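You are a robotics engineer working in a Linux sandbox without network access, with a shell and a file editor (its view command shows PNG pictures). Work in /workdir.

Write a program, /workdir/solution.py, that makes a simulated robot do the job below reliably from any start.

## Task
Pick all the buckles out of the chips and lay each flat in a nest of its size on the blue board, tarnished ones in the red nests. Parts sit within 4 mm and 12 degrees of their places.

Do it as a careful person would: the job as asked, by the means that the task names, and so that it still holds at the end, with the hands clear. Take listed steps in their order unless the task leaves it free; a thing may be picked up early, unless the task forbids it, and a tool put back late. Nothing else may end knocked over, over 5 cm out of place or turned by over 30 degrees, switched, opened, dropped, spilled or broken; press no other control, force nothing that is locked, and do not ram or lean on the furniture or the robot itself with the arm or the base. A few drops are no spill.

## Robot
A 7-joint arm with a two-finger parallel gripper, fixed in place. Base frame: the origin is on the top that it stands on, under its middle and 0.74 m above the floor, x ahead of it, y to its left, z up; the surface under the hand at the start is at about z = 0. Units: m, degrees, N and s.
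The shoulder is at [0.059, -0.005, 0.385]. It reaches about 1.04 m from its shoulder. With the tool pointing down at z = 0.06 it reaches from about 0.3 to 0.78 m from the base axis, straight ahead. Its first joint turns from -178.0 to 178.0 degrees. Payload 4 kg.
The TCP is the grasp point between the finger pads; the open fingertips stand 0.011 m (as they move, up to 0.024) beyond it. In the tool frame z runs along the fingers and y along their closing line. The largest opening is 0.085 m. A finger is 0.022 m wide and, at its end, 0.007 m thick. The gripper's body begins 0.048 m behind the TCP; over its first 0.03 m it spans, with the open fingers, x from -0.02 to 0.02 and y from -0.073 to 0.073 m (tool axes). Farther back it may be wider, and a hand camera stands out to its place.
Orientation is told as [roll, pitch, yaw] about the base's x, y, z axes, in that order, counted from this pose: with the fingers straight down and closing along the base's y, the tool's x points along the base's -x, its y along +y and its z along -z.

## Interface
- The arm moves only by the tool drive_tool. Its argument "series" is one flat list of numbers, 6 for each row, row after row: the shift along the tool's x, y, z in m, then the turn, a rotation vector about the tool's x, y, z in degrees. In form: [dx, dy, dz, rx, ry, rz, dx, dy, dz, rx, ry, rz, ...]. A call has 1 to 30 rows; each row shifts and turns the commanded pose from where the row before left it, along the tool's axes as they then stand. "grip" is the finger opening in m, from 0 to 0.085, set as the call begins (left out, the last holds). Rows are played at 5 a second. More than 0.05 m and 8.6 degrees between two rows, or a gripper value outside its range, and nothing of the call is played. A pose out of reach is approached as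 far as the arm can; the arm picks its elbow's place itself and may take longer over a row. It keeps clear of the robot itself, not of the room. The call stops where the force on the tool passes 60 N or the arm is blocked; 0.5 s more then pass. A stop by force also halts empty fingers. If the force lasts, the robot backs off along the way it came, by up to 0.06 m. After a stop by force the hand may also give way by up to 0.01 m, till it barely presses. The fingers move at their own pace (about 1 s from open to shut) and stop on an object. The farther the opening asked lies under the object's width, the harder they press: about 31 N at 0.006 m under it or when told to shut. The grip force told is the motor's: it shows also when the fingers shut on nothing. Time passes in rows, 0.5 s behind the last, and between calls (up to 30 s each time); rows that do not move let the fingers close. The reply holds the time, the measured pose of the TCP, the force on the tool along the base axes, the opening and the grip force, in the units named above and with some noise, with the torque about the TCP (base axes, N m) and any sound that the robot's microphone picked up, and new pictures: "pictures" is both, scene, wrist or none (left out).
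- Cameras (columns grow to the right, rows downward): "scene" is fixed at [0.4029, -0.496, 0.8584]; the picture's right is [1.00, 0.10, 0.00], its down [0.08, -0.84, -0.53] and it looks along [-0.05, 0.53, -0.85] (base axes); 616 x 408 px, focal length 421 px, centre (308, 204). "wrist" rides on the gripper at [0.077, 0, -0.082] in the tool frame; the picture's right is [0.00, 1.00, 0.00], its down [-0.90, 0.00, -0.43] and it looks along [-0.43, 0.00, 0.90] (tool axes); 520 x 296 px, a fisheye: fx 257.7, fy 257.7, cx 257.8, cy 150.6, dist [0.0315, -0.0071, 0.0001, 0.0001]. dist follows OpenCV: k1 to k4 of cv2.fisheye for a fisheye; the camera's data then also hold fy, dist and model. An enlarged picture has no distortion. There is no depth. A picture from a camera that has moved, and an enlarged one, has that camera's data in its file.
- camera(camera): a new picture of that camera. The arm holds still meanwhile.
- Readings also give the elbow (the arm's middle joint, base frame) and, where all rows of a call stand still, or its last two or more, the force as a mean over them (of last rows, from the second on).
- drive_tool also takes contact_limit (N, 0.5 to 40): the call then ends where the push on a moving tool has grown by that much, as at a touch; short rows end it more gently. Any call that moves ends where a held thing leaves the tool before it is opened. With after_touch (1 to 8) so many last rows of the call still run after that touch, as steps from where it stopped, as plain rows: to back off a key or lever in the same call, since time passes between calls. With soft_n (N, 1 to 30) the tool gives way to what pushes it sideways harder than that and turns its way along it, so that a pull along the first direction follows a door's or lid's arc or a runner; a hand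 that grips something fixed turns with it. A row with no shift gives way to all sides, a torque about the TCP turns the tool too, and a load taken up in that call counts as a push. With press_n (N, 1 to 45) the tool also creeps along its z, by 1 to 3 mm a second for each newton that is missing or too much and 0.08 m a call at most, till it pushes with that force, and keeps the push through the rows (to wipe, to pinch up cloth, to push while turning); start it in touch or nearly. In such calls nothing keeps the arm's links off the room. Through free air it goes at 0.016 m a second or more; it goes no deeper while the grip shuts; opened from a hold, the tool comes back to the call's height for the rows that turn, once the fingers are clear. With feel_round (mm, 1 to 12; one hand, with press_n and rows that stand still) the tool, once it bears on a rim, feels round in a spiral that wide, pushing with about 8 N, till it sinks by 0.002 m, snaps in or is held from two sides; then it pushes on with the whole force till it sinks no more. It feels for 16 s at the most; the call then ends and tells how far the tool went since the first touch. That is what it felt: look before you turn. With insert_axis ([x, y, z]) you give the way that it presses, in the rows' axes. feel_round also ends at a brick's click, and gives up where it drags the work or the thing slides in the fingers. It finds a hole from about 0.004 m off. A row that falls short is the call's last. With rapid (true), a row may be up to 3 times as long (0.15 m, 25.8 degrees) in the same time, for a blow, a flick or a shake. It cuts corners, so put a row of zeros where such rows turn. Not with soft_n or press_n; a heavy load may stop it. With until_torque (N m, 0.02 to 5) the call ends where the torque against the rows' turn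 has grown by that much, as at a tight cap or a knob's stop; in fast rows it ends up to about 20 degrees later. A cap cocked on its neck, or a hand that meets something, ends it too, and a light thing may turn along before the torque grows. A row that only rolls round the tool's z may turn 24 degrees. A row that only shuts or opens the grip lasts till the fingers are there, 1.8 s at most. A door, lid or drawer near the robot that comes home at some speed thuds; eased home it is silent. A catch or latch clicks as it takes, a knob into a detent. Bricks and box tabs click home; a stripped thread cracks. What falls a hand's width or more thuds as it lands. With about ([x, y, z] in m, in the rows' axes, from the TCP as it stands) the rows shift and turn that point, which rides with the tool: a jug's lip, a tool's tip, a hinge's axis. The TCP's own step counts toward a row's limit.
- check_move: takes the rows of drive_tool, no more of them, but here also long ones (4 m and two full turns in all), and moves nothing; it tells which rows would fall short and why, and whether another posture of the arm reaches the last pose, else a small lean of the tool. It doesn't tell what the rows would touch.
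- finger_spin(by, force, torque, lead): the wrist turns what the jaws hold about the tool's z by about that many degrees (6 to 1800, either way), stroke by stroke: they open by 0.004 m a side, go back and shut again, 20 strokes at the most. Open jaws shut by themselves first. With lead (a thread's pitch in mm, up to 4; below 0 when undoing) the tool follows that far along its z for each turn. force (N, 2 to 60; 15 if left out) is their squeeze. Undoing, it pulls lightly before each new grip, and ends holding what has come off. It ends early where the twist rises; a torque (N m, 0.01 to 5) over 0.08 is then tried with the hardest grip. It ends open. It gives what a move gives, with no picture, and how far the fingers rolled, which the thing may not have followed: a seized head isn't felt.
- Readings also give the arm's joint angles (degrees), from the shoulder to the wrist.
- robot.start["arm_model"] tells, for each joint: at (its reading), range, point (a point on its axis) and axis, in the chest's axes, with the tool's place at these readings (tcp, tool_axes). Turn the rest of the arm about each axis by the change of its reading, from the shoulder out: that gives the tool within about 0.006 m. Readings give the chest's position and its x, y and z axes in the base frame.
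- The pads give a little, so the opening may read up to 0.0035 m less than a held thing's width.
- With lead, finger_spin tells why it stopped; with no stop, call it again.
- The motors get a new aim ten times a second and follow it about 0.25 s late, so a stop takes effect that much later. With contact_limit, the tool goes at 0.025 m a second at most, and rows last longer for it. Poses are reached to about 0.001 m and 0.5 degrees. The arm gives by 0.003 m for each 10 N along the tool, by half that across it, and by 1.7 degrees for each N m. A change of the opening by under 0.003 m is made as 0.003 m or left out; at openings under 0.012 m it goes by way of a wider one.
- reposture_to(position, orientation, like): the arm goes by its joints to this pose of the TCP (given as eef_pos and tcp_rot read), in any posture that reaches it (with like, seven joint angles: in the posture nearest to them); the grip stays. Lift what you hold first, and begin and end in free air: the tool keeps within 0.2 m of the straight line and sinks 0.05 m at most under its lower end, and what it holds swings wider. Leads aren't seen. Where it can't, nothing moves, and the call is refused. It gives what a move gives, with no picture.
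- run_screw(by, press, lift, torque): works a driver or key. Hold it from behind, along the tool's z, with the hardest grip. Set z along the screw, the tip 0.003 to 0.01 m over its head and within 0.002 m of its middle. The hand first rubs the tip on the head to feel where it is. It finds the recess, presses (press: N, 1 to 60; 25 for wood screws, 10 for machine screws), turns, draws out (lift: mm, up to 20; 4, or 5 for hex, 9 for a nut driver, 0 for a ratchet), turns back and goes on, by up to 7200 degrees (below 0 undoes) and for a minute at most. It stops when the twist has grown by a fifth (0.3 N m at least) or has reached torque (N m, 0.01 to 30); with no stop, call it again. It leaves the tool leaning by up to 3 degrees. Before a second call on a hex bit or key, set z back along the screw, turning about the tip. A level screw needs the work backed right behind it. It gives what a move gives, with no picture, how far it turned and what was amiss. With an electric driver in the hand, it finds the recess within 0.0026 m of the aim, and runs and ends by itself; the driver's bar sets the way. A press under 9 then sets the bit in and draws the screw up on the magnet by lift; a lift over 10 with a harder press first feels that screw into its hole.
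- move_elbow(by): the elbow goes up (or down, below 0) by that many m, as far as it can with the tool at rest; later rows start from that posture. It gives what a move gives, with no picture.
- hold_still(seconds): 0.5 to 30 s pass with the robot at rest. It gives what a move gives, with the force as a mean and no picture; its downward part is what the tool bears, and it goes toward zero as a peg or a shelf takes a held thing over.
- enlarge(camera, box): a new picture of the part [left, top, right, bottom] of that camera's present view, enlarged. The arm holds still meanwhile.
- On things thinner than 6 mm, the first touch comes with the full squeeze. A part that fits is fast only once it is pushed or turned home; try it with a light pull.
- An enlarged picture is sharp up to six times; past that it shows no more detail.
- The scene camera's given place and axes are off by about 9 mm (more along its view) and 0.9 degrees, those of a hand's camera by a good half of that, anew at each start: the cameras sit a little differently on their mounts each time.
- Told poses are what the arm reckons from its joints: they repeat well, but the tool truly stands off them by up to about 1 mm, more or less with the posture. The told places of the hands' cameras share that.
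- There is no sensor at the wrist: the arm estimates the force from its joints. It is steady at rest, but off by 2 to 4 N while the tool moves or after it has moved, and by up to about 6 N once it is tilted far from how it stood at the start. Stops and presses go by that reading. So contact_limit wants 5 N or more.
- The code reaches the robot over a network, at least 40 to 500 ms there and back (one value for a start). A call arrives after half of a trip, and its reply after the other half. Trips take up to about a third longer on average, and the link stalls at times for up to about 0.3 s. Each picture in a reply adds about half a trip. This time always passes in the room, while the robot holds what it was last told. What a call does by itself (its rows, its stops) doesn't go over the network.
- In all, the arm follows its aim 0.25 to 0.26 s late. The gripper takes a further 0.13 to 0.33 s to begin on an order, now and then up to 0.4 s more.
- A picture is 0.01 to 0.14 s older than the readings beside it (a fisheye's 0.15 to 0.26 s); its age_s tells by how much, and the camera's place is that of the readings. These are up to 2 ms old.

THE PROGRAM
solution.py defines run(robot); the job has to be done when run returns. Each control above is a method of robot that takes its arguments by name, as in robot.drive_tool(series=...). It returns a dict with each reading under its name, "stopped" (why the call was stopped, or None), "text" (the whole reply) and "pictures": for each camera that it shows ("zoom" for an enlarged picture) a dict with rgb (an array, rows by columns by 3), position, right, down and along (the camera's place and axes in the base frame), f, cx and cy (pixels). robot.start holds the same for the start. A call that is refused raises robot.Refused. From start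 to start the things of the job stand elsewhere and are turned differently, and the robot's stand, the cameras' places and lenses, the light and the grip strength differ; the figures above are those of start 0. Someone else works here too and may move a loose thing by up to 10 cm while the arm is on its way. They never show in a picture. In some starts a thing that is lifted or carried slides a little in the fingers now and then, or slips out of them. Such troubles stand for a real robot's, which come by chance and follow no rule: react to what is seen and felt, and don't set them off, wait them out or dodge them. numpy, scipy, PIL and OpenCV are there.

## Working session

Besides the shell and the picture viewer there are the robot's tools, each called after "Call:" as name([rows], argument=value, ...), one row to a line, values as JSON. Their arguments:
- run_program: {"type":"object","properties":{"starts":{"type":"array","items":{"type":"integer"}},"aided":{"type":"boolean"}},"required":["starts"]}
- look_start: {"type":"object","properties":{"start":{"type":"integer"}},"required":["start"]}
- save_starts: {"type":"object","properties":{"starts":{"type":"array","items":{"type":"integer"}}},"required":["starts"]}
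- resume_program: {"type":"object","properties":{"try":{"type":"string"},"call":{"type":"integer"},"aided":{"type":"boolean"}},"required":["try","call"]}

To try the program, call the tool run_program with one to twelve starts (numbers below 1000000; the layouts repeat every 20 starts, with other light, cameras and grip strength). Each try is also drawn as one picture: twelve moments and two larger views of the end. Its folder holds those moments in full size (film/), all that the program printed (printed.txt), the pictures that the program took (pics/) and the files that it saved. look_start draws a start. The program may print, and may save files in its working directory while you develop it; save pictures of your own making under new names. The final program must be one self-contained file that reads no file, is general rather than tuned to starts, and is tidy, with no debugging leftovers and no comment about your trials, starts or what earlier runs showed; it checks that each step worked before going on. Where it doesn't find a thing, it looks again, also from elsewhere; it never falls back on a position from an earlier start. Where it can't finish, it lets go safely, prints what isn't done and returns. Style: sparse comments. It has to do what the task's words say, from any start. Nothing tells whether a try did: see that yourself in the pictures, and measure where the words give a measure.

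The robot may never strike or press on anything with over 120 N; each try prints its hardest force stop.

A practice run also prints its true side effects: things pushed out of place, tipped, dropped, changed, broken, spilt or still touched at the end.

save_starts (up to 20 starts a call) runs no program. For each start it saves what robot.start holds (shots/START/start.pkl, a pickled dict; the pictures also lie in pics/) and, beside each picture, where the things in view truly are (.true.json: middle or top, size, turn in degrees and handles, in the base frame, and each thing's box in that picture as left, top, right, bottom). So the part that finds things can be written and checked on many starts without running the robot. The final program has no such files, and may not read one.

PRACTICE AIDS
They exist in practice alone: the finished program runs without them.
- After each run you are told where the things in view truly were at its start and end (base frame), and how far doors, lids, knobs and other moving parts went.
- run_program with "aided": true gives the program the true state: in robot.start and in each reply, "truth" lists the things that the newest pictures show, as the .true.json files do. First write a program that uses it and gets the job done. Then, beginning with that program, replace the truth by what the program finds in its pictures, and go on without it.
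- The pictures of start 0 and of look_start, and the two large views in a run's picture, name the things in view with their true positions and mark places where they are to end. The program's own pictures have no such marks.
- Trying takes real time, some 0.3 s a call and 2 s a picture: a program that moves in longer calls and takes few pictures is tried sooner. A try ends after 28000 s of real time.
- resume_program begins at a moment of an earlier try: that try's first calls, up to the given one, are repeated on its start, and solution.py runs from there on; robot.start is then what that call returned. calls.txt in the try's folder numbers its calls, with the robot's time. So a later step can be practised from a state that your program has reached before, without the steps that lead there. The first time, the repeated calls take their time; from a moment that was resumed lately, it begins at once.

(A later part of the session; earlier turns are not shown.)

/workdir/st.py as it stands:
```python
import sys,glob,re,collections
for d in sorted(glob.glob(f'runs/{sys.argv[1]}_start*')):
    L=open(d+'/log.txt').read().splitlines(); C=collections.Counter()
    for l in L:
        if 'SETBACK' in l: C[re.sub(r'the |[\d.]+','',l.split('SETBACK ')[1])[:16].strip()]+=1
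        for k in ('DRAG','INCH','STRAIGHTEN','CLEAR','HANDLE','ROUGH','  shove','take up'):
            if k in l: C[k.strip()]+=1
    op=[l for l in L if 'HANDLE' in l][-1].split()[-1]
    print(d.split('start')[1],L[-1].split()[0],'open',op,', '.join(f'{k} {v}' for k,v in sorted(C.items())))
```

```bash
cd /workdir; cat src/e_buckle.py
```

```text
# ---------------------------------------------------------------- buckles

# Outline and slots of the large buckle in mm: half width, ends along y, corner radii. The tab is at +y.
CONTOURS = [(22.3, -26.5, 26.5, 8.1, 13.7), (15.2, 6.1, 11.15, 2.2, 2.2),
            (16.3, -4.3, 1.1, 2.2, 2.2), (16.2, -21.3, -9.3, 3.2, 3.2)]
METAL_CONTRAST = 0.035
MAP_STEP = 0.7 * MM
CHIP_TOPS = [(0.015, (0.0052, 0.0056)), (0.0195, (0.0073, 0.0078))]
FORESHORTENINGS = [(1, 1), (0.87, 4), (0.74, 6), (0.6, 9), (0.47, 12)]
FLIPPED = Pose(R=about('y', 180))


class Shape:
    """The edges of a buckle, which is a slightly arched plate."""

    def __init__(self, size):
        loops = [rounded(*contour, 1.8) for contour in CONTOURS]
        flat = np.vstack([points for points, _ in loops])
        normals = np.vstack([n * (1 if i == 0 else -1) for i, (_, n) in enumerate(loops)])
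        along = flat[:, 1] / 26.5
        self.scale = SIZES[size][0] / 45
        self.upper = np.c_[flat, 2.4 - 2.0 * along ** 2 - 0.63 * along ** 4] * self.scale
        self.lower = self.upper - 2.7 * self.scale * UP
        self.normals = np.c_[normals, np.zeros(len(flat))]
        self.tangents = np.cross(UP, self.normals)
        self.outer = np.arange(len(flat)) < len(loops[0][0])
        self.metal = self.upper - 1.6 * self.scale * self.normals
        self.rim = np.vstack([self.upper[self.outer], self.lower[self.outer]])


SHAPES = {size: Shape(size) for size in SIZES}


class Buckle:
    def __init__(self, size, pose):
        self.size, self.pose, self.shape = size, pose, SHAPES[size]
        self.score, self.covered, self.tarnish = 0.0, 0.0, 0.0
        self.tries, self.misses, self.shoves, self.guesses = 0, 0, 0, []
        self.clean = False  # known to be face up and free of chips

    def exposed(self, view):
        """Which edge points the picture could show, and which of them are not under a chip."""
        metal = self.pose(self.shape.metal)
        shown = view.shows(metal) & view.shows(self.pose(self.shape.upper))
        return shown, shown & (view.sample(view.colour('chip'), view.project(metal)) < 0.5)

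    def faces(self, view):
        shape = self.shape
        return (shape.upper, shape.lower) if self.pose.local(view.pose.p)[2] > 0 else (shape.lower, shape.upper)

    def edges(self, view):
        near, far = self.faces(view)
        free = self.exposed(view)[1]
        wall = free & ((unit(self.pose.local(view.pose.p) - far) * self.shape.normals).sum(1) > 0.25)
        return np.vstack([near[free], far[wall]]), np.vstack([self.shape.tangents[free], self.shape.tangents[wall]])

    def fit(self, views, reaches, shift=0.003, depth=0.003, tilt=0.2):
        edges = [(view, view.pose, *self.edges(view)) for view in views]

        def moved(x):
            return Pose(self.pose.p + x[:3], turn(x[3:]) @ self.pose.R)

        def model(x):
            pose = moved(x)
            return [(view, camera, pose(points), tangents @ pose.R.T) for view, camera, points, tangents in edges]

        self.pose = moved(fit_edges(model, np.zeros(6), [shift, shift, depth, tilt, tilt, 0.15],
                                    np.array(reaches) * MM, METAL_CONTRAST))
        return self.judge(views)

    def judge(self, views):
        """Scores the pose from below 0 to about 1 by the edges that the pictures show at it."""
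        scores, covered, tarnish = [], [], []
        for view in views:
            shown, free = self.exposed(view)
            tangents = self.shape.tangents[free] @ self.pose.R.T
            near, far = (edge_support(view, self.pose(face[free]), tangents, METAL_CONTRAST) for face in self.faces(view))
            wall = (unit(self.pose.local(view.pose.p)) * self.shape.normals[free]).sum(1) > 0
            support = np.where(wall, np.maximum(near, (near + 2 * far) / 3), near)
            scores.append((1.4 * (support - 0.3).sum() - 0.08 * (shown & ~free).sum()) / max(shown.sum(), 0.7 * len(shown)))
            covered.append(1 - free.sum() / max(shown.sum(), 1))
            tarnish.append(view.sample(view.colour('tarnish'), view.project(self.pose(self.shape.metal[free]))).mean()
                         if free.any() else 0)
        self.score, self.covered, self.tarnish = np.mean(scores), np.mean(covered), np.mean(tarnish)
        return self

    def at(self, pose):
        moved = copy.copy(self)
        moved.pose = pose
        return moved

    def refit(self, views, **spread):
        return self.at(self.pose).fit(views, (1.5, 1.0, 0.8), **spread).fit(views, (0.6, 0.5, 0.4), **spread)

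    def expect(self, seat, short, farthest):
        """Notes that the buckle should lie so far short of the seat, and may lie anywhere up to the farthest."""
        self.pose, self.misses = seat @ resting(short), 0
        self.guesses = [seat @ resting(s) for s in np.arange(-0.002, farthest + 0.007, 0.002)]

    def by_guesses(self, views):
        """The fits that keep to the height and tilt of a guess, which a slanted look could not tell."""
        fits = [(guess, self.at(guess).refit(views, depth=0.0003, tilt=0.03)) for guess in self.guesses]
        return [fit for guess, fit in fits if abs(guess.local(fit.pose.p)[1]) < 1.6 * MM and abs(fit.pose.p[2] - guess.p[2]) < MM]

    def laid_flat(self, views):
        """The fits of this buckle lying flat on the table, with either side up."""
        eye, height = views[-1].pose.p, SIZES[self.size][2] / 2
        level = Pose(eye + (self.pose.p - eye) * (eye[2] - height) / (eye[2] - self.pose.p[2]), about('z', self.frame.yaw))
        return [self.at(pose).refit(views, depth=0.0002, tilt=0.01) for pose in (level, level @ FLIPPED)]

    def is_one_of(self, others, view):
        """Whether this is one of the other buckles, taken for nearer to the eye or farther."""
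        eye = view.pose.p
        return any(np.linalg.norm(np.cross(other.pose.p - eye, unit(self.pose.p - eye))) < 0.004
                   and abs(self.pose.R[:, 1] @ other.pose.R[:, 1]) > 0.95 for other in others)

    @property
    def outline(self):
        return self.pose(self.shape.rim)

    @property
    def hook(self):
        """The middle of the wide slot."""
        return self.pose((0, np.mean(CONTOURS[-1][1:3]) * self.shape.scale, 0))

    @property
    def laden(self):
        return self.covered > 0.03

    @property
    def steep(self):
        return self.frame.tilt > 35

    @property
    def face_up(self):
        return self.pose.R[2, 2] > 0

    @property
    def frame(self):
        """The pose with z on the side that is up."""
        return self.pose if self.face_up else self.pose @ FLIPPED

    @property
    def kind(self):
        return 'tarnished' if self.size == 'small' and self.tarnish > 0.055 else self.size

    def __repr__(self):  # DEV
        return f'<{self.kind} {(self.pose.p / MM).round(1)} yaw {self.pose.yaw:.1f} tilt {self.pose.tilt:.1f} s {self.score:.2f} c {self.covered:.2f} b {self.tarnish:.2f}>'  # DEV


def direction_field(view, grid):
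    """The picture's edges on the grid, as strength times the cosine and sine of twice their direction."""
    pixels = view.project(grid)
    blur = max(0.5, 0.35 * np.linalg.norm(pixels[1, 0] - pixels[0, 0]))
    image = view.sample(cv2.GaussianBlur(np.log(view.rgb + 20), (0, 0), blur), pixels)
    gy, gx = np.gradient(image, axis=(0, 1))
    field = np.dstack([(gx * gx - gy * gy).mean(2), 2 * (gx * gy).mean(2)])
    energy = (gx * gx + gy * gy).mean(2)
    field /= (energy + 0.15 * cv2.GaussianBlur(energy, (0, 0), 2) + 0.05 ** 2)[..., None]
    return (field * view.shows(grid.reshape(-1, 3)).reshape(*grid.shape[:2], 1)).astype(np.float32)


def flat_tops(view, centre):
    """Rows of x, y, z and a weight on the round tops of upright chips, which a finger cannot push aside."""
    step, rows = 0.4 * MM, []
    x, y, _ = np.moveaxis(floor_grid((0, 0), 0.009, step, 0), -1, 0)
    distance, twice = np.hypot(x, y), 2 * np.arctan2(y, x)
    for height, radii in CHIP_TOPS:
        grid = floor_grid(centre, 0.05, step, height)
        field, cover = direction_field(view, grid), 0
        for radius in radii:
            ring = np.exp(-0.5 * ((distance - radius) / (0.35 * MM)) ** 2)
            score = sum(cv2.filter2D(field[..., i], -1, ring * wave(twice) / ring.sum()) for i, wave in enumerate((np.cos, np.sin)))
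            cover = np.maximum(cover, cv2.dilate(np.clip((score - 0.38) / 0.3, 0, 1) ** 2, (distance < radius).astype(np.uint8)))
        rows.append(np.dstack([grid, cover])[::4, ::4].reshape(-1, 4))
    return np.vstack([part[part[:, 3] > 0.05] for part in rows])


def templates(size, slants):
    """Maps from a buckle's plane to the grid, for all turns and so many steps of foreshortening."""
    squeezes = [(factor, 180 * i / count) for factor, count in FORESHORTENINGS[:slants + 1] for i in range(count)]
    for (factor, direction), yaw in itertools.product(squeezes, range(0, 360, 6 if size == 'small' else 5)):
        along = about('z', direction)[:2, 0]
        yield (np.eye(2) - (1 - factor) * np.outer(along, along)) @ about('z', yaw)[:2, :2]


def poses_for(shape, mapping, centre, eye):
    """The level pose for a plain turn, else the two tilted ones that look like the mapping from the eye."""
    u, factors, vt = np.linalg.svd(mapping)
    level = np.eye(3)
    level[:2, :2] = u @ vt
    if factors[1] > 0.99:
        return [Pose(centre - shape.scale * UP, level)]
    sight, axis = unit(eye - centre), np.r_[u[:, 0], 0]
    facing = turn(swing(UP, sight))
    slant = np.arccos(np.clip(factors[1] * np.sqrt(1 - (sight[:2] @ u[:, 1]) ** 2), 0, 1))
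    return [Pose(centre - shape.scale * UP, facing @ turn(axis * s * slant) @ level) for s in (-1, 1)]


def search(view, centre, half, sizes, known, slants, places, choices):
    """The buckles that the picture shows round the centre beside the known ones, the clearest first."""
    grid = floor_grid(centre, half + 0.036, MAP_STEP, centre[2])
    count, side = len(grid), fft.next_fast_len(len(grid), True)
    coloured = view.sample(np.maximum(view.colour('chip'), view.colour('board') * (slants < 3)), view.project(grid))
    field = direction_field(view, grid) * (1 - cv2.erode(coloured, np.ones((3, 3))))[..., None]
    spectrum = fft.rfft2(cv2.GaussianBlur(field, (0, 0), 0.7).transpose(2, 0, 1), (side, side))
    margin = int(0.036 / MAP_STEP)
    inner = (slice(margin, count - margin),) * 2
    proposals = []
    for size in sizes:
        shape, mappings = SHAPES[size], list(templates(size, max(slants, 2 * (size == 'small'))))
        best, which = np.full((2, count - 2 * margin, count - 2 * margin), -1.0), np.zeros((2, *grid[inner].shape[:2]), int)
        for index, mapping in enumerate(mappings):
            tangents = unit(shape.tangents[:, :2] @ mapping.T)
            column, row = np.round(-shape.upper[:, :2] @ mapping.T / MAP_STEP).astype(int).T
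            stamp = np.zeros((2, side, side), np.float32)
            stamp[:, row, column] = tangents[:, 1] ** 2 - tangents[:, 0] ** 2, -2 * tangents[:, 0] * tangents[:, 1]
            score = fft.irfft2((spectrum * fft.rfft2(stamp)).sum(0), (side, side))[inner] / len(tangents)
            layer = int(np.linalg.det(mapping) < 0.99)
            which[layer][score > best[layer]] = index
            np.maximum(best[layer], score, out=best[layer])
        for scores, indices in zip(best, which):
            for row, column in zip(*np.nonzero((scores == cv2.dilate(scores, np.ones((5, 5)))) & (scores > 0.09))):
                proposals.append((scores[row, column] * (shape.scale / MM) ** 0.5, size,
                                  mappings[indices[row, column]], grid[inner][row, column]))
    proposals.sort(key=lambda proposal: -proposal[0])
    found, tried = [], []
    for _, size, mapping, place in proposals:
        if len(tried) >= places * choices:
            break
        if (sum(apart(place, other) < 0.012 for other in tried) >= choices or any(apart(place, b.pose.p) < 0.006 for b in known)
                or any(b.score > 0.55 and apart(place, b.pose.p) < 0.6 * SIZES[b.size][1] for b in found)):
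            continue
        tried.append(place)
        for pose in poses_for(SHAPES[size], mapping, place, view.pose.p):
            buckle = Buckle(size, pose).fit([view], (1.3, 1.0, 0.8), depth=0.002).fit([view], (0.7, 0.5), depth=0.002)
            found += [buckle] * (not buckle.is_one_of(known, view))
    return distinct(found)


def find_held(view, expected):
    """The buckle in the fingers, which may have slid and swung between the pads."""
    points, tangents = (part[::2] for part in (expected.shape.upper, expected.shape.tangents))
    shifts = np.array([(x, 0, z) for x in range(-8, 9) for z in range(-6, 9, 2)]) * MM @ view.tool.R.T
    seen = expected.exposed(view)[0][::2]
    proposals = []
    for pitch in range(-35, 36, 7):
        pose = Pose(expected.pose.p, turn(view.tool.R[:, 1] * np.radians(pitch)) @ expected.pose.R)
        _, normals = view.outline(pose(points[seen]), tangents[seen] @ pose.R.T)
        strength = view.edge_strength(view.project(pose(points[seen]) + shifts[:, None]), normals)
        support = (strength ** 2 / (strength ** 2 + METAL_CONTRAST ** 2)).sum(1)
        proposals += [(support[i], pose.shifted(shifts[i])) for i in np.argsort(support)[-2:]]
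    poses = [expected.pose] + [pose for _, pose in sorted(proposals, key=lambda proposal: -proposal[0])[:4]]
    return max((expected.at(pose).refit([view], depth=0.002) for pose in poses), key=lambda buckle: buckle.score)


class Stray:
    """A chip, or a buckle on its edge, on the table or board; the pose's x runs along it."""

    def __init__(self, blob, coloured):
        R = min((about('z', yaw) for yaw in range(0, 180, 3)), key=lambda R: np.ptp(blob @ R[:, 1]))
        low, high = (blob @ R).min(0), (blob @ R).max(0)
        self.pose, (self.length, self.width, _) = Pose(R @ (low + high) / 2, R), high - low
        self.outline = self.pose(box_points(np.outer((-0.5, 0.5), (self.length, self.width, 0.008)), 0.004))
        self.hook, self.coloured = self.pose.p, coloured > 0.3
        self.is_chip = self.coloured or self.length < 0.026

    def __repr__(self):  # DEV
        return f'<stray {(self.pose.p / MM).round()} {self.length / MM:.0f}x{self.width / MM:.0f} chip {self.is_chip}>'  # DEV


def strays(view, room, centre, half, buckles):
    """What lies on the table or board round the centre beside these buckles."""
    grid = floor_grid(centre, half, MM, 0.004 + SEAT * (room.board.height(centre[None])[0] > 0))
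    points, pixels, eye, board = grid.reshape(-1, 3), view.project(grid), view.pose.p, room.board.pose
    on_table = eye + (points - eye) * eye[2] / (eye[2] - points[0, 2])
    redness, blueness, blue, chip, value, saturation = (
        view.sample(view.colour(name), pixels).ravel() for name in ('redness', 'blueness', 'blue', 'chip', 'value', 'saturation'))

    def behind(pose, *boxes):
        return hidden(pose.local(eye), pose.local(on_table), boxes)

    over_board = behind(board, box(*np.outer(BOARD_HALF + 0.002, (-1, 1)), (0, BOARD_TOP + 0.002)))
    amid_board = behind(board, box(*np.outer(BOARD_HALF - 0.004, (-1, 1)), (BOARD_TOP - MM, BOARD_TOP)))
    known = ((base_gap(points) < 0.008) | behind(Pose(), BASE_PLATE + [[-0.004], [0.004]]) | behind(board, *BOARD_FITTINGS)
             | behind(room.tray.pose, box(*np.outer(TRAY_HALF + 0.004, (-1, 1)), (0, TRAY_RIM + MM)))
             | behind(room.sheet.pose, box((-0.225, 0.225), (-0.012, 0.1), (-0.02, 0.33))))
    for buckle in buckles:
        if apart(buckle.pose.p, centre) < 1.5 * half + 0.04:
            known |= behind(buckle.pose, np.outer((-0.5, 0.5), SIZES[buckle.size] + 0.005)) & (over_board | (chip < 0.5))
    shown = view.shows(points)
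    table = shown & ~known & ~over_board
    green = abs(redness - (np.median(redness[table]) if table.sum() > 500 else np.inf) + 0.05) < 0.11
    blue = blue > 0.3
    blue &= ~amid_board | (blueness > 0.55 * np.median(np.r_[blueness[blue], 0]))
    plain = ((green & ~amid_board) | (value < 0.2) | (over_board & blue)) & (chip < 0.5)
    for nest in room.board.nests:
        if nest.red:
            plain |= (saturation > 0.3) & behind(board @ Pose(nest.place), box(*np.outer(nest.half + 0.002, (-1, 1)), (0, OVER_WALL)))
    odd = (~known & ~(plain & shown)).reshape(grid.shape[:2]).astype(np.uint8)
    odd = cv2.morphologyEx(cv2.morphologyEx(odd, cv2.MORPH_OPEN, np.ones((2, 2))), cv2.MORPH_CLOSE, np.ones((3, 3)))
    count, labels = cv2.connectedComponents(np.pad(odd, 1, constant_values=1))
    blobs = [labels[1:-1, 1:-1].ravel() == label for label in range(2, count)]
    things = [Stray(points[blob], chip[blob].mean()) for blob in blobs if blob.sum() > 25 and shown[blob].all()]
    return [thing for thing in things if thing.length < 0.075 and thing.width > 1.5 * MM]


def distinct(buckles):
    kept = []
    for buckle in sorted(buckles, key=lambda b: -b.score):
        if all(apart(buckle.pose.p, k.pose.p) > 0.35 * (SIZES[k.size][0] + SIZES[buckle.size][0]) for k in kept):
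            kept.append(buckle)
    return kept
```

```bash
cd /workdir; cat src/d_kit.py | sed -n 150,290p; sed -n 1,144p src/b_robot.py
```

```text
                pose = self.pose.nudged([x[6], x[7], 0, 0, 0, x[8]])
                return [(view.project(pose(points), view.told.nudged(x)) - pixels) / view.f
                        * np.linalg.norm(pose(points.mean(0)) - view.told.p) for view, points, pixels in sightings]

            def residuals(x):
                return np.concatenate([np.r_[m.mean(0) / (0.5 * MM), (m - m.mean(0)).ravel() / (0.1 * MM * len(m) ** 0.5)]
                                       for m in misses(x)] + [x[:3] / 0.004, x[3:6] / 0.006])

            x = least_squares(residuals, np.r_[mount, 0, 0, 0], x_scale=0.01).x
            worst = max(np.linalg.norm(m, axis=1).mean() for m in misses(x))
            note('calibrated', (x[:3] / MM).round(2), np.degrees(x[3:6]).round(2), 'miss', [(np.linalg.norm(m, axis=1).mean() / MM).round(2) for m in misses(x)])  # DEV
            mount[:] = x[:6]
            self.pose = self.pose.nudged([x[6], x[7], 0, 0, 0, x[8]])
        note('board at', self.pose.p.round(4), round(self.pose.yaw, 2))  # DEV
        return worst < 1.5 * MM


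class Tray:
    """The tray's x runs along its length, its y away from the robot."""

    def __init__(self, pose):
        self.pose = pose if pose.R[:, 1] @ pose.p > 0 else pose @ Pose(R=about('z', 180))

    @classmethod
    def find(cls, views):
        grid = floor_grid((0.3, 0), 0.65, 0.004, 0.01)
        chips, seen = colour_map(views, 'chip', grid)
        chips += colour_map(views, 'red', grid)[0]
        heap = np.minimum(cv2.GaussianBlur(cv2.morphologyEx(chips, cv2.MORPH_CLOSE, np.ones((7, 7))), (0, 0), 1) / 0.2, 1)

        def pattern(x, y):
            beyond = np.maximum(abs(x) - TRAY_HALF[0], abs(y) - TRAY_HALF[1])
            return [1.0 * (beyond < -0.01) - 2.0 * ((beyond > 0.005) & (beyond < 0.035))]

        score, pose = best_placement(grid, [(heap - 0.3) * seen / 0.7], pattern, 0.28)
        note('tray', round(score, 2), pose.p.round(3), round(pose.yaw))  # DEV
        return cls(pose) if score > 0.3 else None

    def align(self, views, steps):
        points, normals = rounded(TRAY_HALF[0], -TRAY_HALF[1], TRAY_HALF[1], 0.012, 0.012, 0.01)
        points, normals = np.c_[points, np.full(len(points), TRAY_RIM)], np.c_[normals, np.zeros(len(points))]
        for step in steps:
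            tries = [self.pose.nudged(np.array([x, y, 0, 0, 0, 4 * yaw]) * step)
                     for x, y, yaw in itertools.product(range(-3, 4), range(-3, 4), range(-2, 3))]
            self.pose = best_outline(tries, points, -step * normals, views, 'grey')
        note('tray aligned', self.pose.p.round(4), round(self.pose.yaw, 1))  # DEV

    def gains(self, views):
        """The factors on red, green and blue that make the tray's floor grey."""
        floor = self.pose(floor_grid((0, 0), 0.11, 0.002, 0.005).reshape(-1, 3))
        colours = np.vstack([view.sample(view.rgb, view.project(floor[view.shows(floor)])) for view in views])
        high, low = colours.max(1), colours.min(1)
        grey = colours[(low > 0.75 * high) & (low > 40) & (high < 235)]
        return np.median(grey.mean(1, keepdims=True) / grey, axis=0) if len(grey) > 100 else np.ones(3)

    def holds(self, point, margin=0.0):
        return (np.abs(self.pose.local(point)[..., :2]) < TRAY_HALF - margin).all(-1)


class Sheet:
    """The leaning card behind the board; its frame lies at the middle of its lower edge, z up its face."""

    def __init__(self, board):
        self.foot = board.pose @ Pose((0.14, 0.168, 0))
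        self.half = 0.33

    @property
    def pose(self):
        return self.foot @ Pose(R=about('x', -21))

    def align(self, views):
        self.half = 0.212
        lean = about('x', -21)
        lower = [((x, 0, 0), (0, 0, 1)) for x in np.linspace(-0.2, 0.2, 40)]
        sides = [((s * self.half, 0, z), (-s, 0, 0)) for s in (-1, 1) for z in np.linspace(0.01, 0.16, 20)]
        points, inward = (np.array(part) @ lean.T for part in zip(*lower, *sides))
        for step, count in ((0.005, 22), (0.002, 5)):
            tries = [self.foot.nudged(np.array([x, y, 0, 0, 0, 5 * yaw]) * step)
                     for x, y, yaw in itertools.product(range(-count, count + 1), range(-5, 6), range(-3, 4))]
            self.foot = best_outline(tries, points, 0.9 * step * inward, views, 'white')

    def gap(self, points):
        x, y, z = self.pose.local(points).T
        outside = np.array([abs(x) - self.half, -y, z - 0.305]) - 0.002
        return np.linalg.norm(np.maximum(outside, 0), axis=0) + np.minimum(outside.max(0), 0)


class Room:
    """What is known of the things that the hand has to keep clear of."""

    def __init__(self):
        self.board = self.tray = self.sheet = None
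        self.snags = np.zeros((0, 4))  # x, y, z and a weight, where a finger may have been stopped

    def ground(self, points):
        """The height of the table, tray or board under the points."""
        tray = np.where(self.tray.holds(points, 0.011), TRAY_FLOOR, TRAY_RIM * self.tray.holds(points, -0.002))
        return np.maximum(tray, self.board.height(points))

    def rise(self, points):
        """How far the points have to rise to be above the ground."""
        return (self.ground(points) - points[:, 2]).max()

    def is_open(self, place):
        """Whether bare table lies all round the place."""
        return base_gap(place[None])[0] > 0.07 and not self.ground(floor_grid(place, 0.036, 0.006, 0).reshape(-1, 3)).any()

    def hindrance(self, place, shift):
        """How much stands in the way of a thing that is drawn so far, and round the place where it ends."""
        end = place + shift
        path = np.vstack([floor_grid(point, 0.012, 0.004, 0).reshape(-1, 3) for point in np.linspace(place, end, 4)[1:]])
        around = floor_grid(end, 0.045, 0.006, 0).reshape(-1, 3)
        leeway = np.r_[base_gap(np.array([end, (*end[:2], BASE_PLATE[:, 2].mean())])), self.sheet.gap(end[None])]
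        return (12 * np.maximum(self.ground(path) - place[2], 0).mean() + 3 * self.ground(around).mean()
                - 0.6 * np.minimum(leeway, 0.13).sum())

    def gap(self, points):
        gap = np.minimum(base_gap(points), points[:, 2])
        if self.tray:
            beyond = (np.abs(self.tray.pose.local(points)[:, :2]) - TRAY_HALF).max(1)
            gap = np.minimum.reduce([gap, np.maximum(np.abs(beyond + 0.004) - 0.004, points[:, 2] - TRAY_RIM),
                                     np.maximum(beyond, points[:, 2] - CHIP_TOP - 0.008)])
        if self.board:
            local = self.board.pose.local(points)
            gap = np.minimum.reduce([gap, *(box_gap(local, corners) for corners in BOARD_BULK),
                                     box_gap(abs(local), BOARD_FITTINGS[-1]),
                                     self.sheet.gap(points), 0.355 - local[:, 1], local[:, 0] + 0.35])
        return gap

    def body_gap(self, tool, opening):
        """The room round all of the hand but the fingers, which only have to keep off the robot."""
        hand = Hand.at(opening)
        return min((self.gap(tool(hand.body)) - hand.radii).min(), base_gap(tool(hand.fingers)).min())

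    def clearance(self, tool, opening, load=np.zeros((0, 3))):
        return min(self.body_gap(tool, opening), self.gap(tool(np.vstack([Hand.at(opening).fingers, load]))).min())

    def admits(self, tool, *openings):
        return within_reach(tool) and all(self.body_gap(tool, opening) > 2.2 * MM for opening in openings)


# ---------------------------------------------------------------- the robot's own shape

SHOULDER = np.array([0.06, 0.0, 0.385])
UPPER_ARM, FOREARM, WRIST_TO_TCP = 0.421, 0.314, 0.31
BASE_PLATE = box((-0.08, 0.12), (-0.13, 0.22), (0.0685, 0.10))
BASE_POSTS = [((0.0, 0.0), 0.115, 0.0, 0.07), ((0.06, 0.0), 0.06, 0.1, 0.45),
              ((-0.058, 0.175), 0.034, 0.1, 1.2), ((-0.058, 0.175), 0.045, 0.1, 0.108)]
CAMERA = Pose((0.0768, 0.0, -0.0814), about('y', -25.5) @ about('z', 90))
WIDE_OPEN = 0.085
PAD = 0.011
PLAY, PINCH, SQUEEZE = 0.006, 0.0032, 0.007  # how much wider or narrower than a thing the fingers are asked to be


def fingertip(opening):
    """How far the fingertips stand beyond the TCP."""
    return 0.011 + 0.05715 * (np.sqrt(1 - (opening / 0.1143 - 0.0924) ** 2) - 0.759)


def hand_boxes(opening):
    tip, inner, links = fingertip(opening), opening / 2, 0.052 + opening / 4
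    boxes = [box((-PAD, PAD), (s * inner, s * (inner + 0.0075)), (tip - 0.038, tip)) for s in (-1, 1)]
    boxes += [box((-0.0135, 0.0135), (s * inner, s * (inner + 0.02)), (-0.04, tip - 0.036)) for s in (-1, 1)]
    return boxes + [box((-0.0175, 0.0175), (-links, links), (-0.057, -0.036)),
                    box((-0.0195, 0.0195), (-links, links), (-0.10, -0.057)),
                    box((-0.035, 0.035), (-0.035, 0.035), (-0.16, -0.10)),
                    box((0.058, 0.096), (-0.016, 0.016), (-0.10, -0.066)),
                    box((0.03, 0.08), (-0.05, 0.05), (-0.165, -0.14)),
                    box((-0.052, -0.033), (-0.017, 0.017), (-0.117, -0.08))]


class Hand:
    """The hand and wrist as points with radii, in the tool frame."""
    shapes = {}

    def __init__(self, opening):
        boxes = hand_boxes(opening)
        self.fingers = np.vstack([box_points(b, 0.004) for b in boxes[:2]])
        ends = np.vstack([box_points(b, 1.5 * MM) for b in boxes[:2]])
        self.tips = ends[ends[:, 2] > fingertip(opening) - 0.013]
        self.soles = ends[ends[:, 2] > fingertip(opening) - 1e-6][::3]
        body = np.vstack([box_points(b, 0.008) for b in boxes[2:]])
        wrist = [(0, 0, z) for z in np.arange(-0.19, -0.33, -0.02)]
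        self.body = np.vstack([body, wrist])
        self.radii = np.r_[np.zeros(len(body)), np.full(len(wrist), 0.048)]

    @classmethod
    def at(cls, opening):
        key = round(opening / MM)
        if key not in cls.shapes:
            cls.shapes[key] = cls(key * MM)
        return cls.shapes[key]


def wrist_of(tool):
    return tool.p - WRIST_TO_TCP * tool.R[:, 2]


def high_elbow(tool):
    """The highest place of the elbow, from the shoulder."""
    arm = wrist_of(tool) - SHOULDER
    span = np.linalg.norm(arm)
    along = min((UPPER_ARM ** 2 - FOREARM ** 2 + span ** 2) / (2 * span), UPPER_ARM)
    return unit(arm) * along + unit(UP - arm * arm[2] / span ** 2) * np.sqrt(UPPER_ARM ** 2 - along ** 2)


def elbow_lead(tool):
    """How far the high elbow stands out toward the wrist; with little of that it swings aside."""
    return high_elbow(tool)[:2] @ unit((wrist_of(tool) - SHOULDER)[:2])


def within_reach(tool):
    """Whether the arm gets there without folding its wrist too far or tipping back over its shoulder."""
    arm = wrist_of(tool) - SHOULDER
    return (0.256 < np.linalg.norm(arm) < 0.715 and np.hypot(*arm[:2]) > 0.17 and elbow_lead(tool) > 0.06
            and unit(arm - high_elbow(tool)) @ tool.R[:, 2] > np.cos(np.radians(108)))


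def base_gap(points):
    gap = box_gap(points, BASE_PLATE)
    for centre, radius, bottom, top in BASE_POSTS:
        beside = np.linalg.norm(points[:, :2] - centre, axis=1) - radius
        gap = np.minimum(gap, np.maximum.reduce([beside, bottom - points[:, 2], points[:, 2] - top]))
    return gap


def lean_and_heading(R):
    lean = swing(-UP, R[:, 2])
    return lean, bearing(-(turn(-lean) @ R)[:, 0])


def azimuth(tool):
    return bearing(wrist_of(tool) - SHOULDER)


def winding(tool):
    """The hand's heading against the arm's; the last joint ends where it passes 0 or 360."""
    return (lean_and_heading(tool.R)[1] - azimuth(tool)) % 360


def between(a, b, step, degrees, twist=None):
    """Evenly spaced poses from a to b, the heading changing by twist on the way."""
    (lean_a, heading_a), (lean_b, heading_b) = lean_and_heading(a.R), lean_and_heading(b.R)
    if twist is None:
        twist = wrap(heading_b - heading_a)
    angle = np.hypot(twist, np.degrees(np.linalg.norm(lean_b - lean_a))) * 1.05
    count = max(1, int(np.ceil(max(np.linalg.norm(b.p - a.p) / step, angle / degrees))))
    return [Pose(a.p + s * (b.p - a.p), turn(lean_a + s * (lean_b - lean_a)) @ aimed(heading_a + s * twist))
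            for s in np.arange(1, count + 1) / count]


def way_between(a, b, step=0.035, degrees=8):
    """The poses from one stop to another, each given as a pose and its winding."""
    return between(a[0], b[0], step, degrees, b[1] - a[1] + wrap(azimuth(b[0]) - azimuth(a[0])))


def stops_between(a, b, count, spread, random):
    """Stops drawn round the way from a to b, the smallest detours first."""
    leans, stops = [lean_and_heading(stop[0].R)[0] for stop in (a, b)], []
    for share in random.uniform(-0.3, 1.3, count):
        along, leaning, wound = np.clip(share + random.normal(0, (0, 0.3, 0.3)), 0, 1)
        place = a[0].p + along * (b[0].p - a[0].p) + spread * (random.normal(size=3) + 0.7 * UP)
        lean = turn((leans[0] + leaning * (leans[1] - leans[0])) * min(random.uniform(0, 1.5), 1))
        wound = a[1] + wound * (b[1] - a[1])
        stops.append((Pose(place, lean @ aimed(wound + azimuth(Pose(place, lean @ DOWN)))), wound))
    return sorted(stops, key=lambda stop: effort(a, stop) + effort(stop, b))


def effort(a, b):
    return np.linalg.norm(np.r_[a[0].p - b[0].p, 0.3 * (a[0].R[:, 2] - b[0].R[:, 2]), (a[1] - b[1]) / 500])


def short_steps(a, b):
    """Poses up to b, none farther from the one before than a row may go."""
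    step = a.inverse() @ b
    by = np.r_[step.p, turn_vector(step.R)]
    count = 1 + int(max(np.linalg.norm(by[:3]) / 0.049, np.degrees(np.linalg.norm(by[3:])) / 8.5))
    return [a.nudged(by * (i + 1) / count) for i in range(count)]


def rows_along(start, path):
    steps = [a.inverse() @ b for a, b in zip([start] + path, path)]
    return [[float(x) for x in np.r_[s.p, np.degrees(turn_vector(s.R))]] for s in steps]
```

```bash
cd /workdir; ls runs | tail -30; python3 hs.py 025_start266 0 5000 | cut -c1-230 | tail -70
```

```text
023_start206
023_start208
023_start209
023_start210
023_start215
023_start217
024_start220
024_start221
024_start222
024_start223
024_start224
024_start225
024_start226
024_start228
024_start229
024_start235
024_start236
024_start246
025_start260
025_start266
025_start267
025_start269
025_start271
025_start272
025_start273
025_start274
025_start275
025_start278
025_start279
025_start286
151 survey 16
151 larg [503 177 22] t0 s.78 c.00 T[503 177 23 77 0] G(90,-1,b5.4) 45/45 h0.1 12N place
362 larg [-23 353 21] t1 s.94 c.00 T[-23 352 21 0 0]
448 larg [583 239 22] t1 s.78 c.00 T[583 239 23 76 0] G(90,1,b5.4) 45/45 h1.1 12N place
595 larg [49 353 21] t0 s.94 c.00 T[49 352 21 0 0]
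603 larg [589 302 22] t0 s.66 c.00 T[589 302 23 94 0] G(90,0,b5.4) 45/45 h0.2 12N place
721 larg [121 352 21] t0 s.94 c.00 T[121 352 21 0 0]
729 larg [418 239 23] t1 s.69 c.00 T[418 239 23 79 0] G(90,0,b5.4) 45/45 h-1.0 12N place
854 larg [192 352 21] t0 s.93 c.00 T[193 352 21 0 0]
862 medi [579 183 22] t2 s.79 c.00 T[579 183 22 -56 0] G(90,-1,b4.4) 35/35 h-0.3 15N LOST
938 medi [409 170 22] t3 s.76 c.00 T[409 170 22 -178 0] G(90,-1,b4.4) 35/35 h0.2 15N LOST
1020 medi [101 293 26] t5 s.91 c.00 T[101 292 26 -12 5] G(90,5,b4.6) 35/35 h0.5 31N set
1098 medi [415 -5 3] t0 s.89 c.00 T[414 -5 3 -165 0] ok G(90,35,b3.1) 35/35 h0.1 30N LOST S1
1202 CLEAR [ 85 360 20] 42x19 chip False str
1252 medi [77 358 8] t35 s.27 c.00 T[79 359 24 6 150] S1 S1
1289 CLEAR [ 89 357 4] 38x11 chip False S1 S1
1315 CLEAR [ 91 363 20] 38x15 chip False
1339 medi [78 359 24] t31 s.66 c.00 T[79 359 24 6 150] str G(180,-16,b3.4) 46/42 h0.4 2N 
1412 medi [79 360 25] t30 s.68 c.00 T[79 359 24 6 150] stopped in row 11: the
1436 medi [79 359 24] t31 s.63 c.00 T[79 359 24 6 150] R(330,0,b4.8) 54/47 h6.6 1N 
1478 medi [78 359 22] t29 s.79 c.00 T[79 359 24 6 150] G(0,29,b2.1) 41/42 h1.4 30N set
1541 medi [623 35 2] t179 s.77 c.00 T[623 35 3 -45 180] ok G(90,62,b2.9) 35/35 h0.2 30N set
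1607 medi [544 3 3] t0 s.91 c.00 T[544 3 3 45 0] ok G(90,35,b3.1) 35/35 h-0.2 30N place
1707 medi [492 214 13] t19 s.77 c.02 T[492 214 14 -109 20] G(90,-13,b4.6) 41/35 h15.1 0N 
1752 medi [414 298 23] t2 s.80 c.00 T[414 297 22 -23 0] G(90,-1,b4.4) 35/35 h0.4 15N place
1814 medi [49 282 21] t0 s.93 c.00 T[49 282 21 0 0]
1819 medi [328 173 23] t1 s.74 c.00 T[328 173 22 -114 0] G(90,-2,b4.4) 35/35 h0.6 15N LOST
1918 medi [164 261 24] t26 s.78 c.00 T[164 260 23 107 26] G(90,-26,b3.9) 35/35 h0.6 31N set
1998 medi [554 35 3] t0 s.87 c.00 T[554 35 3 30 0] ok G(90,35,b3.1) 35/35 h0.8 30N LOST
2073 medi [410 141 10] t4 s.04 c.02 T[415 140 32 0 28]
2106 medi [413 138 25] t18 s.09 c.02 T[415 140 32 0 28]
2139 medi [415 140 32] t28 s.46 c.00 T[415 140 32 0 28] G(90,-28,b4.6) 35/35 h0.4 15N shed set
2271 medi [414 -6 3] t0 s.79 c.00 T[414 -6 3 -14 0] ok the arm fell short
2321 medi [414 -6 3] t0 s.85 c.00 T[414 -6 3 -14 0] str ok G(90,35,b3.1) 35/35 h0.2 31N place
2449 medi [121 282 21] t0 s.93 c.00 T[121 282 21 0 0]
2457 smal [331 306 14] t30 s.50 c.08 T[331 306 14 89 30] G(270,90,b3.7) 28/28 h0.2 15N shed set
2605 smal [413 -9 2] t0 s.86 c.00 T[413 -9 2 -15 0] ok G(90,35,b2.5) 28/28 h-0.1 30N place
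2697 smal [193 224 20] t0 s.93 c.00 T[194 225 20 0 0]
2705 smal [327 363 18] t2 s.72 c.00 T[327 363 17 -56 0] G(90,-2,b3.6) 28/28 h0.7 15N shed set
2801 smal [414 35 2] t0 s.88 c.00 T[413 36 2 -180 0] ok G(90,50,b2.5) 28/28 h0.1 30N place
2898 smal [-24 224 21] t0 s.71 c.00 T[-24 224 20 0 0] str
2965 smal [409 362 18] t2 s.86 c.00 T[409 362 17 -125 0] G(90,-1,b3.5) 28/28 h0.3 15N shed set
3056 smal [415 35 2] t0 s.88 c.00 T[414 35 2 -165 0] ok G(90,40,b2.4) 28/28 h0.3 31N place
3166 smal [49 225 20] t0 s.88 c.00 T[48 225 20 0 0]
3189 smal [497 298 16] t34 s.61 c.10 T[497 298 15 94 33] G(90,-34,b3.9) 28/28 h0.1 12N shed set
3297 smal [483 36 2] t0 s.88 c.00 T[483 36 2 13 0] ok G(90,40,b2.4) 28/28 h0.7 30N place
3383 smal [120 224 20] t0 s.91 c.00 T[121 224 20 0 0]
3390 smal [591 356 7] t0 s.38 c.05 T[591 357 6 -57 0] G(180,-0,b2.9) 40/33 h3.8 1N 
3445 smal [474 240 7] t7 s.60 c.05 T[474 240 7 131 8] R(255,0,b3.1) 39/32 h14.0 0N 
3495 tarn [319 240 17] t3 s.62 c.00 T[319 240 16 -113 4] G(90,3,b3.6) 28/28 h1.5 12N 
3541 medi [493 214 13] t20 s.72 c.02 T[492 214 14 -109 21] R(270,0,b2.9) 34/35 h0.6 12N shed set
3621 medi [413 -4 3] t0 s.84 c.00 T[413 -5 3 -164 0] ok G(90,35,b3.1) 35/35 h-0.1 31N place
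3711 medi [193 282 21] t0 s.93 c.00 T[193 282 21 0 0]
3729 smal [474 241 7] t7 s.64 c.07 T[474 241 7 130 8] R(225,0,b2.5) 44/38 h5.8 0N 
3764 smal [589 359 6] t1 s.33 c.15 T[589 358 6 -57 0] R(30,0,b2.4) 28/38 h4.1 2N 
3804 tarn [322 247 16] t3 s.60 c.00 T[321 247 16 -120 4] G(90,19,b3.1) 28/28 h0.2 12N shed set
3890 tarn [556 -4 2] t0 s.69 c.00 T[555 -4 2 150 0] ok G(90,35,b2.5) 28/28 h0.0 30N place
3990 tarn [193 172 20] t0 s.78 c.00 T[193 172 20 0 0]
4007 smal [475 239 8] t7 s.68 c.09 T[475 240 7 129 8] R(45,0,b2.5) 35/38 h1.7 17N 
4046 smal [590 359 7] t2 s.35 c.11 T[590 359 6 -57 0] G(180,29,b2.0) 33/33 h0.3 11N 
4096 smal [472 234 7] t1 s.61 c.08 T[472 234 6 129 0] R(240,0,b3.5) 36/36 h-0.1 16N eecc 
4154 smal [595 358 10] t19 s.52 c.03 T[594 358 10 -55 19] G(0,49,b1.7) 33/33 h-0.8 11N
```

```bash
cd /workdir; ls runs/025_start266 runs/025_start260; cat runs/025_start266/printed.txt | head -20; grep -c . runs/025_start266/calls.txt; tail -2 runs/025_start266/calls.txt | cut -c1-200; grep -n "STRAYS" runs/025_start266/log.txt | cut -c1-200; echo; grep -n "STRAYS" runs/025_start286/log.txt | cut -c1-200; python3 st.py 025
```

```text
runs/025_start260:
calls.txt
film
film.png
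log.txt
pics
printed.txt
solution.py
views

runs/025_start266:
calls.txt
film
film.png
log.txt
pics
printed.txt
solution.py
views
TIME LIMIT
1485
1484 2540.3 s drive_tool
1485 2542.4 s drive_tool
331:1189   STRAYS [<stray [ 85. 360.  20.] 42x19 chip False>]
351:1277   STRAYS [<stray [ 86. 359.  20.] 44x20 chip False>]
353:1289   STRAYS [<stray [ 89. 357.   4.] 38x11 chip False>]
356:1298   STRAYS [<stray [ 89. 363.  20.] 41x17 chip False>]
359:1315   STRAYS [<stray [ 91. 363.  20.] 38x15 chip False>]

260 4201 open 1 CLEAR 12, DRAG 4, HANDLE 79, INCH 3, ROUGH 4, STRAIGHTEN 10, arm fell short 3, buckle has to be 4, dropped on purpo 3, fingers missed 3, shove 7, stopped in row : 3, take up 8
266 4200 open 4 CLEAR 3, HANDLE 58, ROUGH 7, STRAIGHTEN 4, arm fell short 1, fingers missed 11, stopped in row : 6
267 3769 open 1 CLEAR 27, HANDLE 55, ROUGH 4, STRAIGHTEN 1, buckle has moved 1, fingers missed 4, take up 13
269 4215 open 1 CLEAR 10, DRAG 4, HANDLE 75, INCH 4, ROUGH 1, STRAIGHTEN 10, buckle has to be 4, dropped on purpo 3, fingers missed 1, shove 8, stopped in row : 2, take up 1
271 3440 open 1 HANDLE 49, STRAIGHTEN 3, fingers missed 2, stopped in row : 5
272 3439 open 1 CLEAR 1, DRAG 2, HANDLE 56, ROUGH 8, STRAIGHTEN 2, buckle has to be 2, fingers missed 9, stopped in row : 3
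273 4233 open 1 DRAG 1, HANDLE 76, INCH 1, ROUGH 8, STRAIGHTEN 4, buckle has slipp 1, fingers missed 10, stopped in row : 9
274 2442 open 1 CLEAR 3, HANDLE 42, STRAIGHTEN 3, fingers missed 1
275 3270 open 1 CLEAR 2, DRAG 2, HANDLE 54, ROUGH 3, buckle has to be 1, fingers missed 8, stopped in row : 4, take up 1
278 4200 open 1 CLEAR 4, DRAG 14, HANDLE 114, ROUGH 33, STRAIGHTEN 3, buckle has moved 2, buckle has slipp 1, buckle has to be 12, fingers missed 45, stopped in row : 8
279 2373 open 1 CLEAR 1, HANDLE 51, ROUGH 1, STRAIGHTEN 2, fingers missed 3, stopped in row : 4
286 4201 open 2 DRAG 7, HANDLE 75, ROUGH 11, STRAIGHTEN 5, arm fell short 1, buckle has moved 2, buckle has to be 5, fingers missed 12, shove 3, stopped in row : 8
```

```bash
cd /workdir; python3 hs.py 025_start286 0 5000 | cut -c1-200 | tail -42; echo; python3 hs.py 025_start267 0 5000 | cut -c1-170 | grep -n -A0 "CLEAR" | head -30
```

```text
2154 smal [253 175 8] t23 s.78 c.00 T[253 175 7 47 160] R(315,0,b9.5) 37/38 h0.6 13N set
2208 smal [415 37 2] t179 s.87 c.00 T[415 37 2 15 180] ok G(90,62,b2.3) 28/28 h0.6 36N set
2278 smal [618 4 2] t0 s.91 c.00 T[618 4 2 44 0] ok G(90,40,b2.4) 28/28 h0.2 35N LOST
2342 smal [348 213 16] t33 s.51 c.13 T[348 213 17 -110 140] str G(0,-15,b2.9) 33/33 h1.3 9N the arm fell short
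2441 smal [295 157 10] t31 s.60 c.11 T[296 157 15 153 147] drag 42 42 0 
2466 smal [405 217 12] t27 s.62 c.00 T[406 217 12 34 153] G(0,28,b3.0) 40/33 h12.5 0N 
2498 tarn [320 243 16] t4 s.55 c.00 T[319 242 16 -114 4] G(90,4,b3.7) 28/28 h0.1 16N shed set
2594 tarn [416 -4 2] t0 s.63 c.00 T[416 -4 2 -164 0] ok G(90,35,b2.5) 28/28 h-0.1 36N LOST
2651 tarn [323 46 1] t179 s.57 c.00 T[323 46 2 89 180] ok G(90,62,b2.3) 28/28 h-0.1 36N set
2745 tarn [615 2 2] t0 s.67 c.00 T[615 2 2 60 0] ok G(90,35,b2.5) 28/28 h0.0 36N place
2828 tarn [194 172 20] t0 s.75 c.00 T[194 172 20 0 0]
2835 smal [406 218 12] t29 s.79 c.00 T[406 218 12 35 156] R(90,0,b2.8) 18/26 h4.4 0N 
2880 smal [298 157 11] t21 s.58 c.07 T[298 157 13 154 153] drag 30 52 0 
2914 smal [593 361 10] t22 s.75 c.00 T[593 360 11 -52 23] G(0,-22,b3.4) 39/33 h2.7 0N 
2948 smal [408 219 11] t30 s.69 c.01 T[408 220 13 35 150] str R(210,0,b3.7) 44/38 h12.2 0N 
3002 smal [593 361 10] t23 s.85 c.00 T[593 360 11 -52 23] R(300,25,b1.6) 34/34 h0.8 11N 
3050 smal [299 157 9] t27 s.77 c.06 T[298 157 12 150 155] drag 30 52 0 
3082 smal [593 360 10] t22 s.87 c.00 T[593 359 11 -46 22] G(180,37,b1.2) 33/33 h0.1 13N shed set
3164 smal [485 -3 2] t0 s.91 c.00 T[485 -3 2 15 0] ok G(90,35,b2.3) 28/28 h-0.4 35N place
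3245 smal [121 224 20] t0 s.91 c.00 T[121 224 20 0 0]
3249 smal [298 158 10] t30 s.46 c.03 T[298 157 12 149 155] drag 30 52 0 stopped in row 7: the 
3283 smal [407 221 8] t25 s.68 c.00 T[409 221 12 36 154] R(120,0,b2.1) the buckle has moved
3325 smal [409 221 12] t26 s.65 c.00 T[409 221 12 36 154] str push 0 -23 0 stopped in row 6: the 
3353 smal [299 156 8] t27 s.65 c.05 T[299 157 12 150 155] drag 42 42 0 
3378 smal [299 156 10] t28 s.69 c.03 T[299 156 12 146 155] G(90,-28,b1.3) 28/28 h0.3 12N shed set
3461 smal [487 -2 2] t0 s.89 c.00 T[486 -2 2 -29 180] str ok G(90,62,b2.3) 28/28 h0.7 36N set
3531 smal [618 4 2] t0 s.92 c.00 T[618 4 2 44 0] ok G(90,62,b2.5) 28/28 h-0.0 36N place
3640 smal [-23 199 27] t0 s.81 c.00 T[-23 198 26 0 1] str shove
3705 smal [-23 187 25] t14 s.66 c.00 T[-24 187 25 -1 16] shove
3743 smal [-22 180 24] t13 s.69 c.00 T[-24 180 24 0 13] shove
3793 smal [-23 169 20] t5 s.52 c.00 T[-24 171 20 0 0] 
3828 smal [-23 169 20] t2 s.48 c.00 T[-24 171 20 0 0]
3865 smal [409 221 11] t24 s.66 c.00 T[409 221 11 36 157] R(270,0,b2.7) 20/26 h2.8 0N 
3901 smal [410 221 11] t27 s.60 c.01 T[411 221 13 37 153] R(300,0,b2.8) 40/34 h9.6 0N 
3930 smal [411 222 12] t27 s.79 c.00 T[411 222 12 38 154] R(270,0,b2.7) 18/26 h0.6 0N 
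3958 smal [408 220 8] t27 s.66 c.00 T[409 220 13 38 150] R(0,0,b4.0) 39/34 h12.8 0N 
3979 smal [410 220 12] t29 s.74 c.02 T[410 220 13 40 152] push -16 16 0 stopped in row 7: the 
3998 smal [410 220 11] t26 s.62 c.00 T[410 220 13 41 153] R(90,25,b1.7) 18/26 h0.2 0N 
4038 smal [409 220 13] t30 s.65 c.02 T[408 220 13 41 151] G(180,15,b1.1) 33/33 h0.1 9N 
4067 smal [404 221 8] t13 s.27 c.05 T[404 221 11 46 156] G(90,29,b2.1) 28/28 h-0.7 16N shed set
4145 smal [624 -4 2] t179 s.89 c.00 T[624 -4 2 -45 180] ok G(90,62,b2.3) 28/28 h0.5 36N set
4193 smal [547 6 2] t0 s.91 c.00 T[546 5 2 45 0]

49:2663 CLEAR [-174 451 4] 32x6 chip False
50:2678 CLEAR [-167 493 4] 11x9 chip True
51:2683 CLEAR [ 55 677 4] 9x3 chip True
52:2689 CLEAR [ 387 -268 4] 26x10 chip False S1 S1 up w28.1 10.1 set
53:2750 CLEAR [ 464 -539 4] 16x9 chip True S1 S1 up w4.9 0.4
54:2799 CLEAR [ 598 -202 4] 18x15 chip True str S1 up w9.5 2.5
55:2851 CLEAR [ 912 -161 4] 13x2 chip True
56:2859 CLEAR [ 928 -145 4] 13x2 chip True
57:2863 CLEAR [ 545 -170 4] 14x12 chip True S1 up w6.1 1.5
58:2897 CLEAR [ 385 -270 4] 26x7 chip False
59:2903 CLEAR [ 464 -539 4] 16x8 chip True
60:2910 CLEAR [ 598 -202 4] 17x15 chip True
61:2918 CLEAR [ 544 -170 4] 12x11 chip True
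--
64:3005 CLEAR [ 269 -199 4] 27x17 chip False S1 S1 up w28.1 4.5 set
65:3065 CLEAR [ 275 -201 4] 26x12 chip True
--
67:3097 CLEAR [ 399 -263 4] 27x8 chip False S1 S1 up w9.1 0.0
68:3150 CLEAR [ 380 -265 4] 27x22 chip False S1 S1 up w28.1 18.8 set
69:3215 CLEAR [ 376 -299 4] 27x9 chip False
--
71:3269 CLEAR [ 368 -228 4] 27x11 chip False S1 S1 up w28.1 3.9 set
72:3320 CLEAR [ 368 -227 4] 27x9 chip False
--
74:3369 CLEAR [ 390 -297 4] 26x11 chip True S1 S1 up w28.1 1.7 set
75:3420 CLEAR [ 389 -296 4] 27x10 chip False S1 S2 up w9.5 2.9
76:3455 CLEAR [ 401 -256 4] 13x7 chip True
77:3458 CLEAR [ 326 -225 4] 24x2 chip True S1 S1 up w10.3 0.0
78:3495 CLEAR [ 326 -225 4] 26x4 chip False S1 S1 up w2.7 0.0
79:3533 CLEAR [ 325 -225 4] 24x3 chip True S1 S1 up w2.7 0.1
```

```bash
cd /workdir; ls runs/025_start266/film runs/025_start286/film; ls runs/025_start266/pics | tail -3; ls runs/025_start266/pics | wc -l
```

```text
runs/025_start266/film:
00_0s.png
01_49s.png
02_132s.png
03_208s.png
04_406s.png
05_624s.png
06_858s.png
07_1057s.png
08_1446s.png
09_1787s.png
10_2319s.png
11_2543s.png

runs/025_start286/film:
00_0s.png
01_72s.png
02_120s.png
03_242s.png
04_461s.png
05_708s.png
06_873s.png
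07_1195s.png
08_1639s.png
09_2135s.png
10_2369s.png
11_2641s.png
992_zoom.png
996_zoom.json
996_zoom.png
366
```

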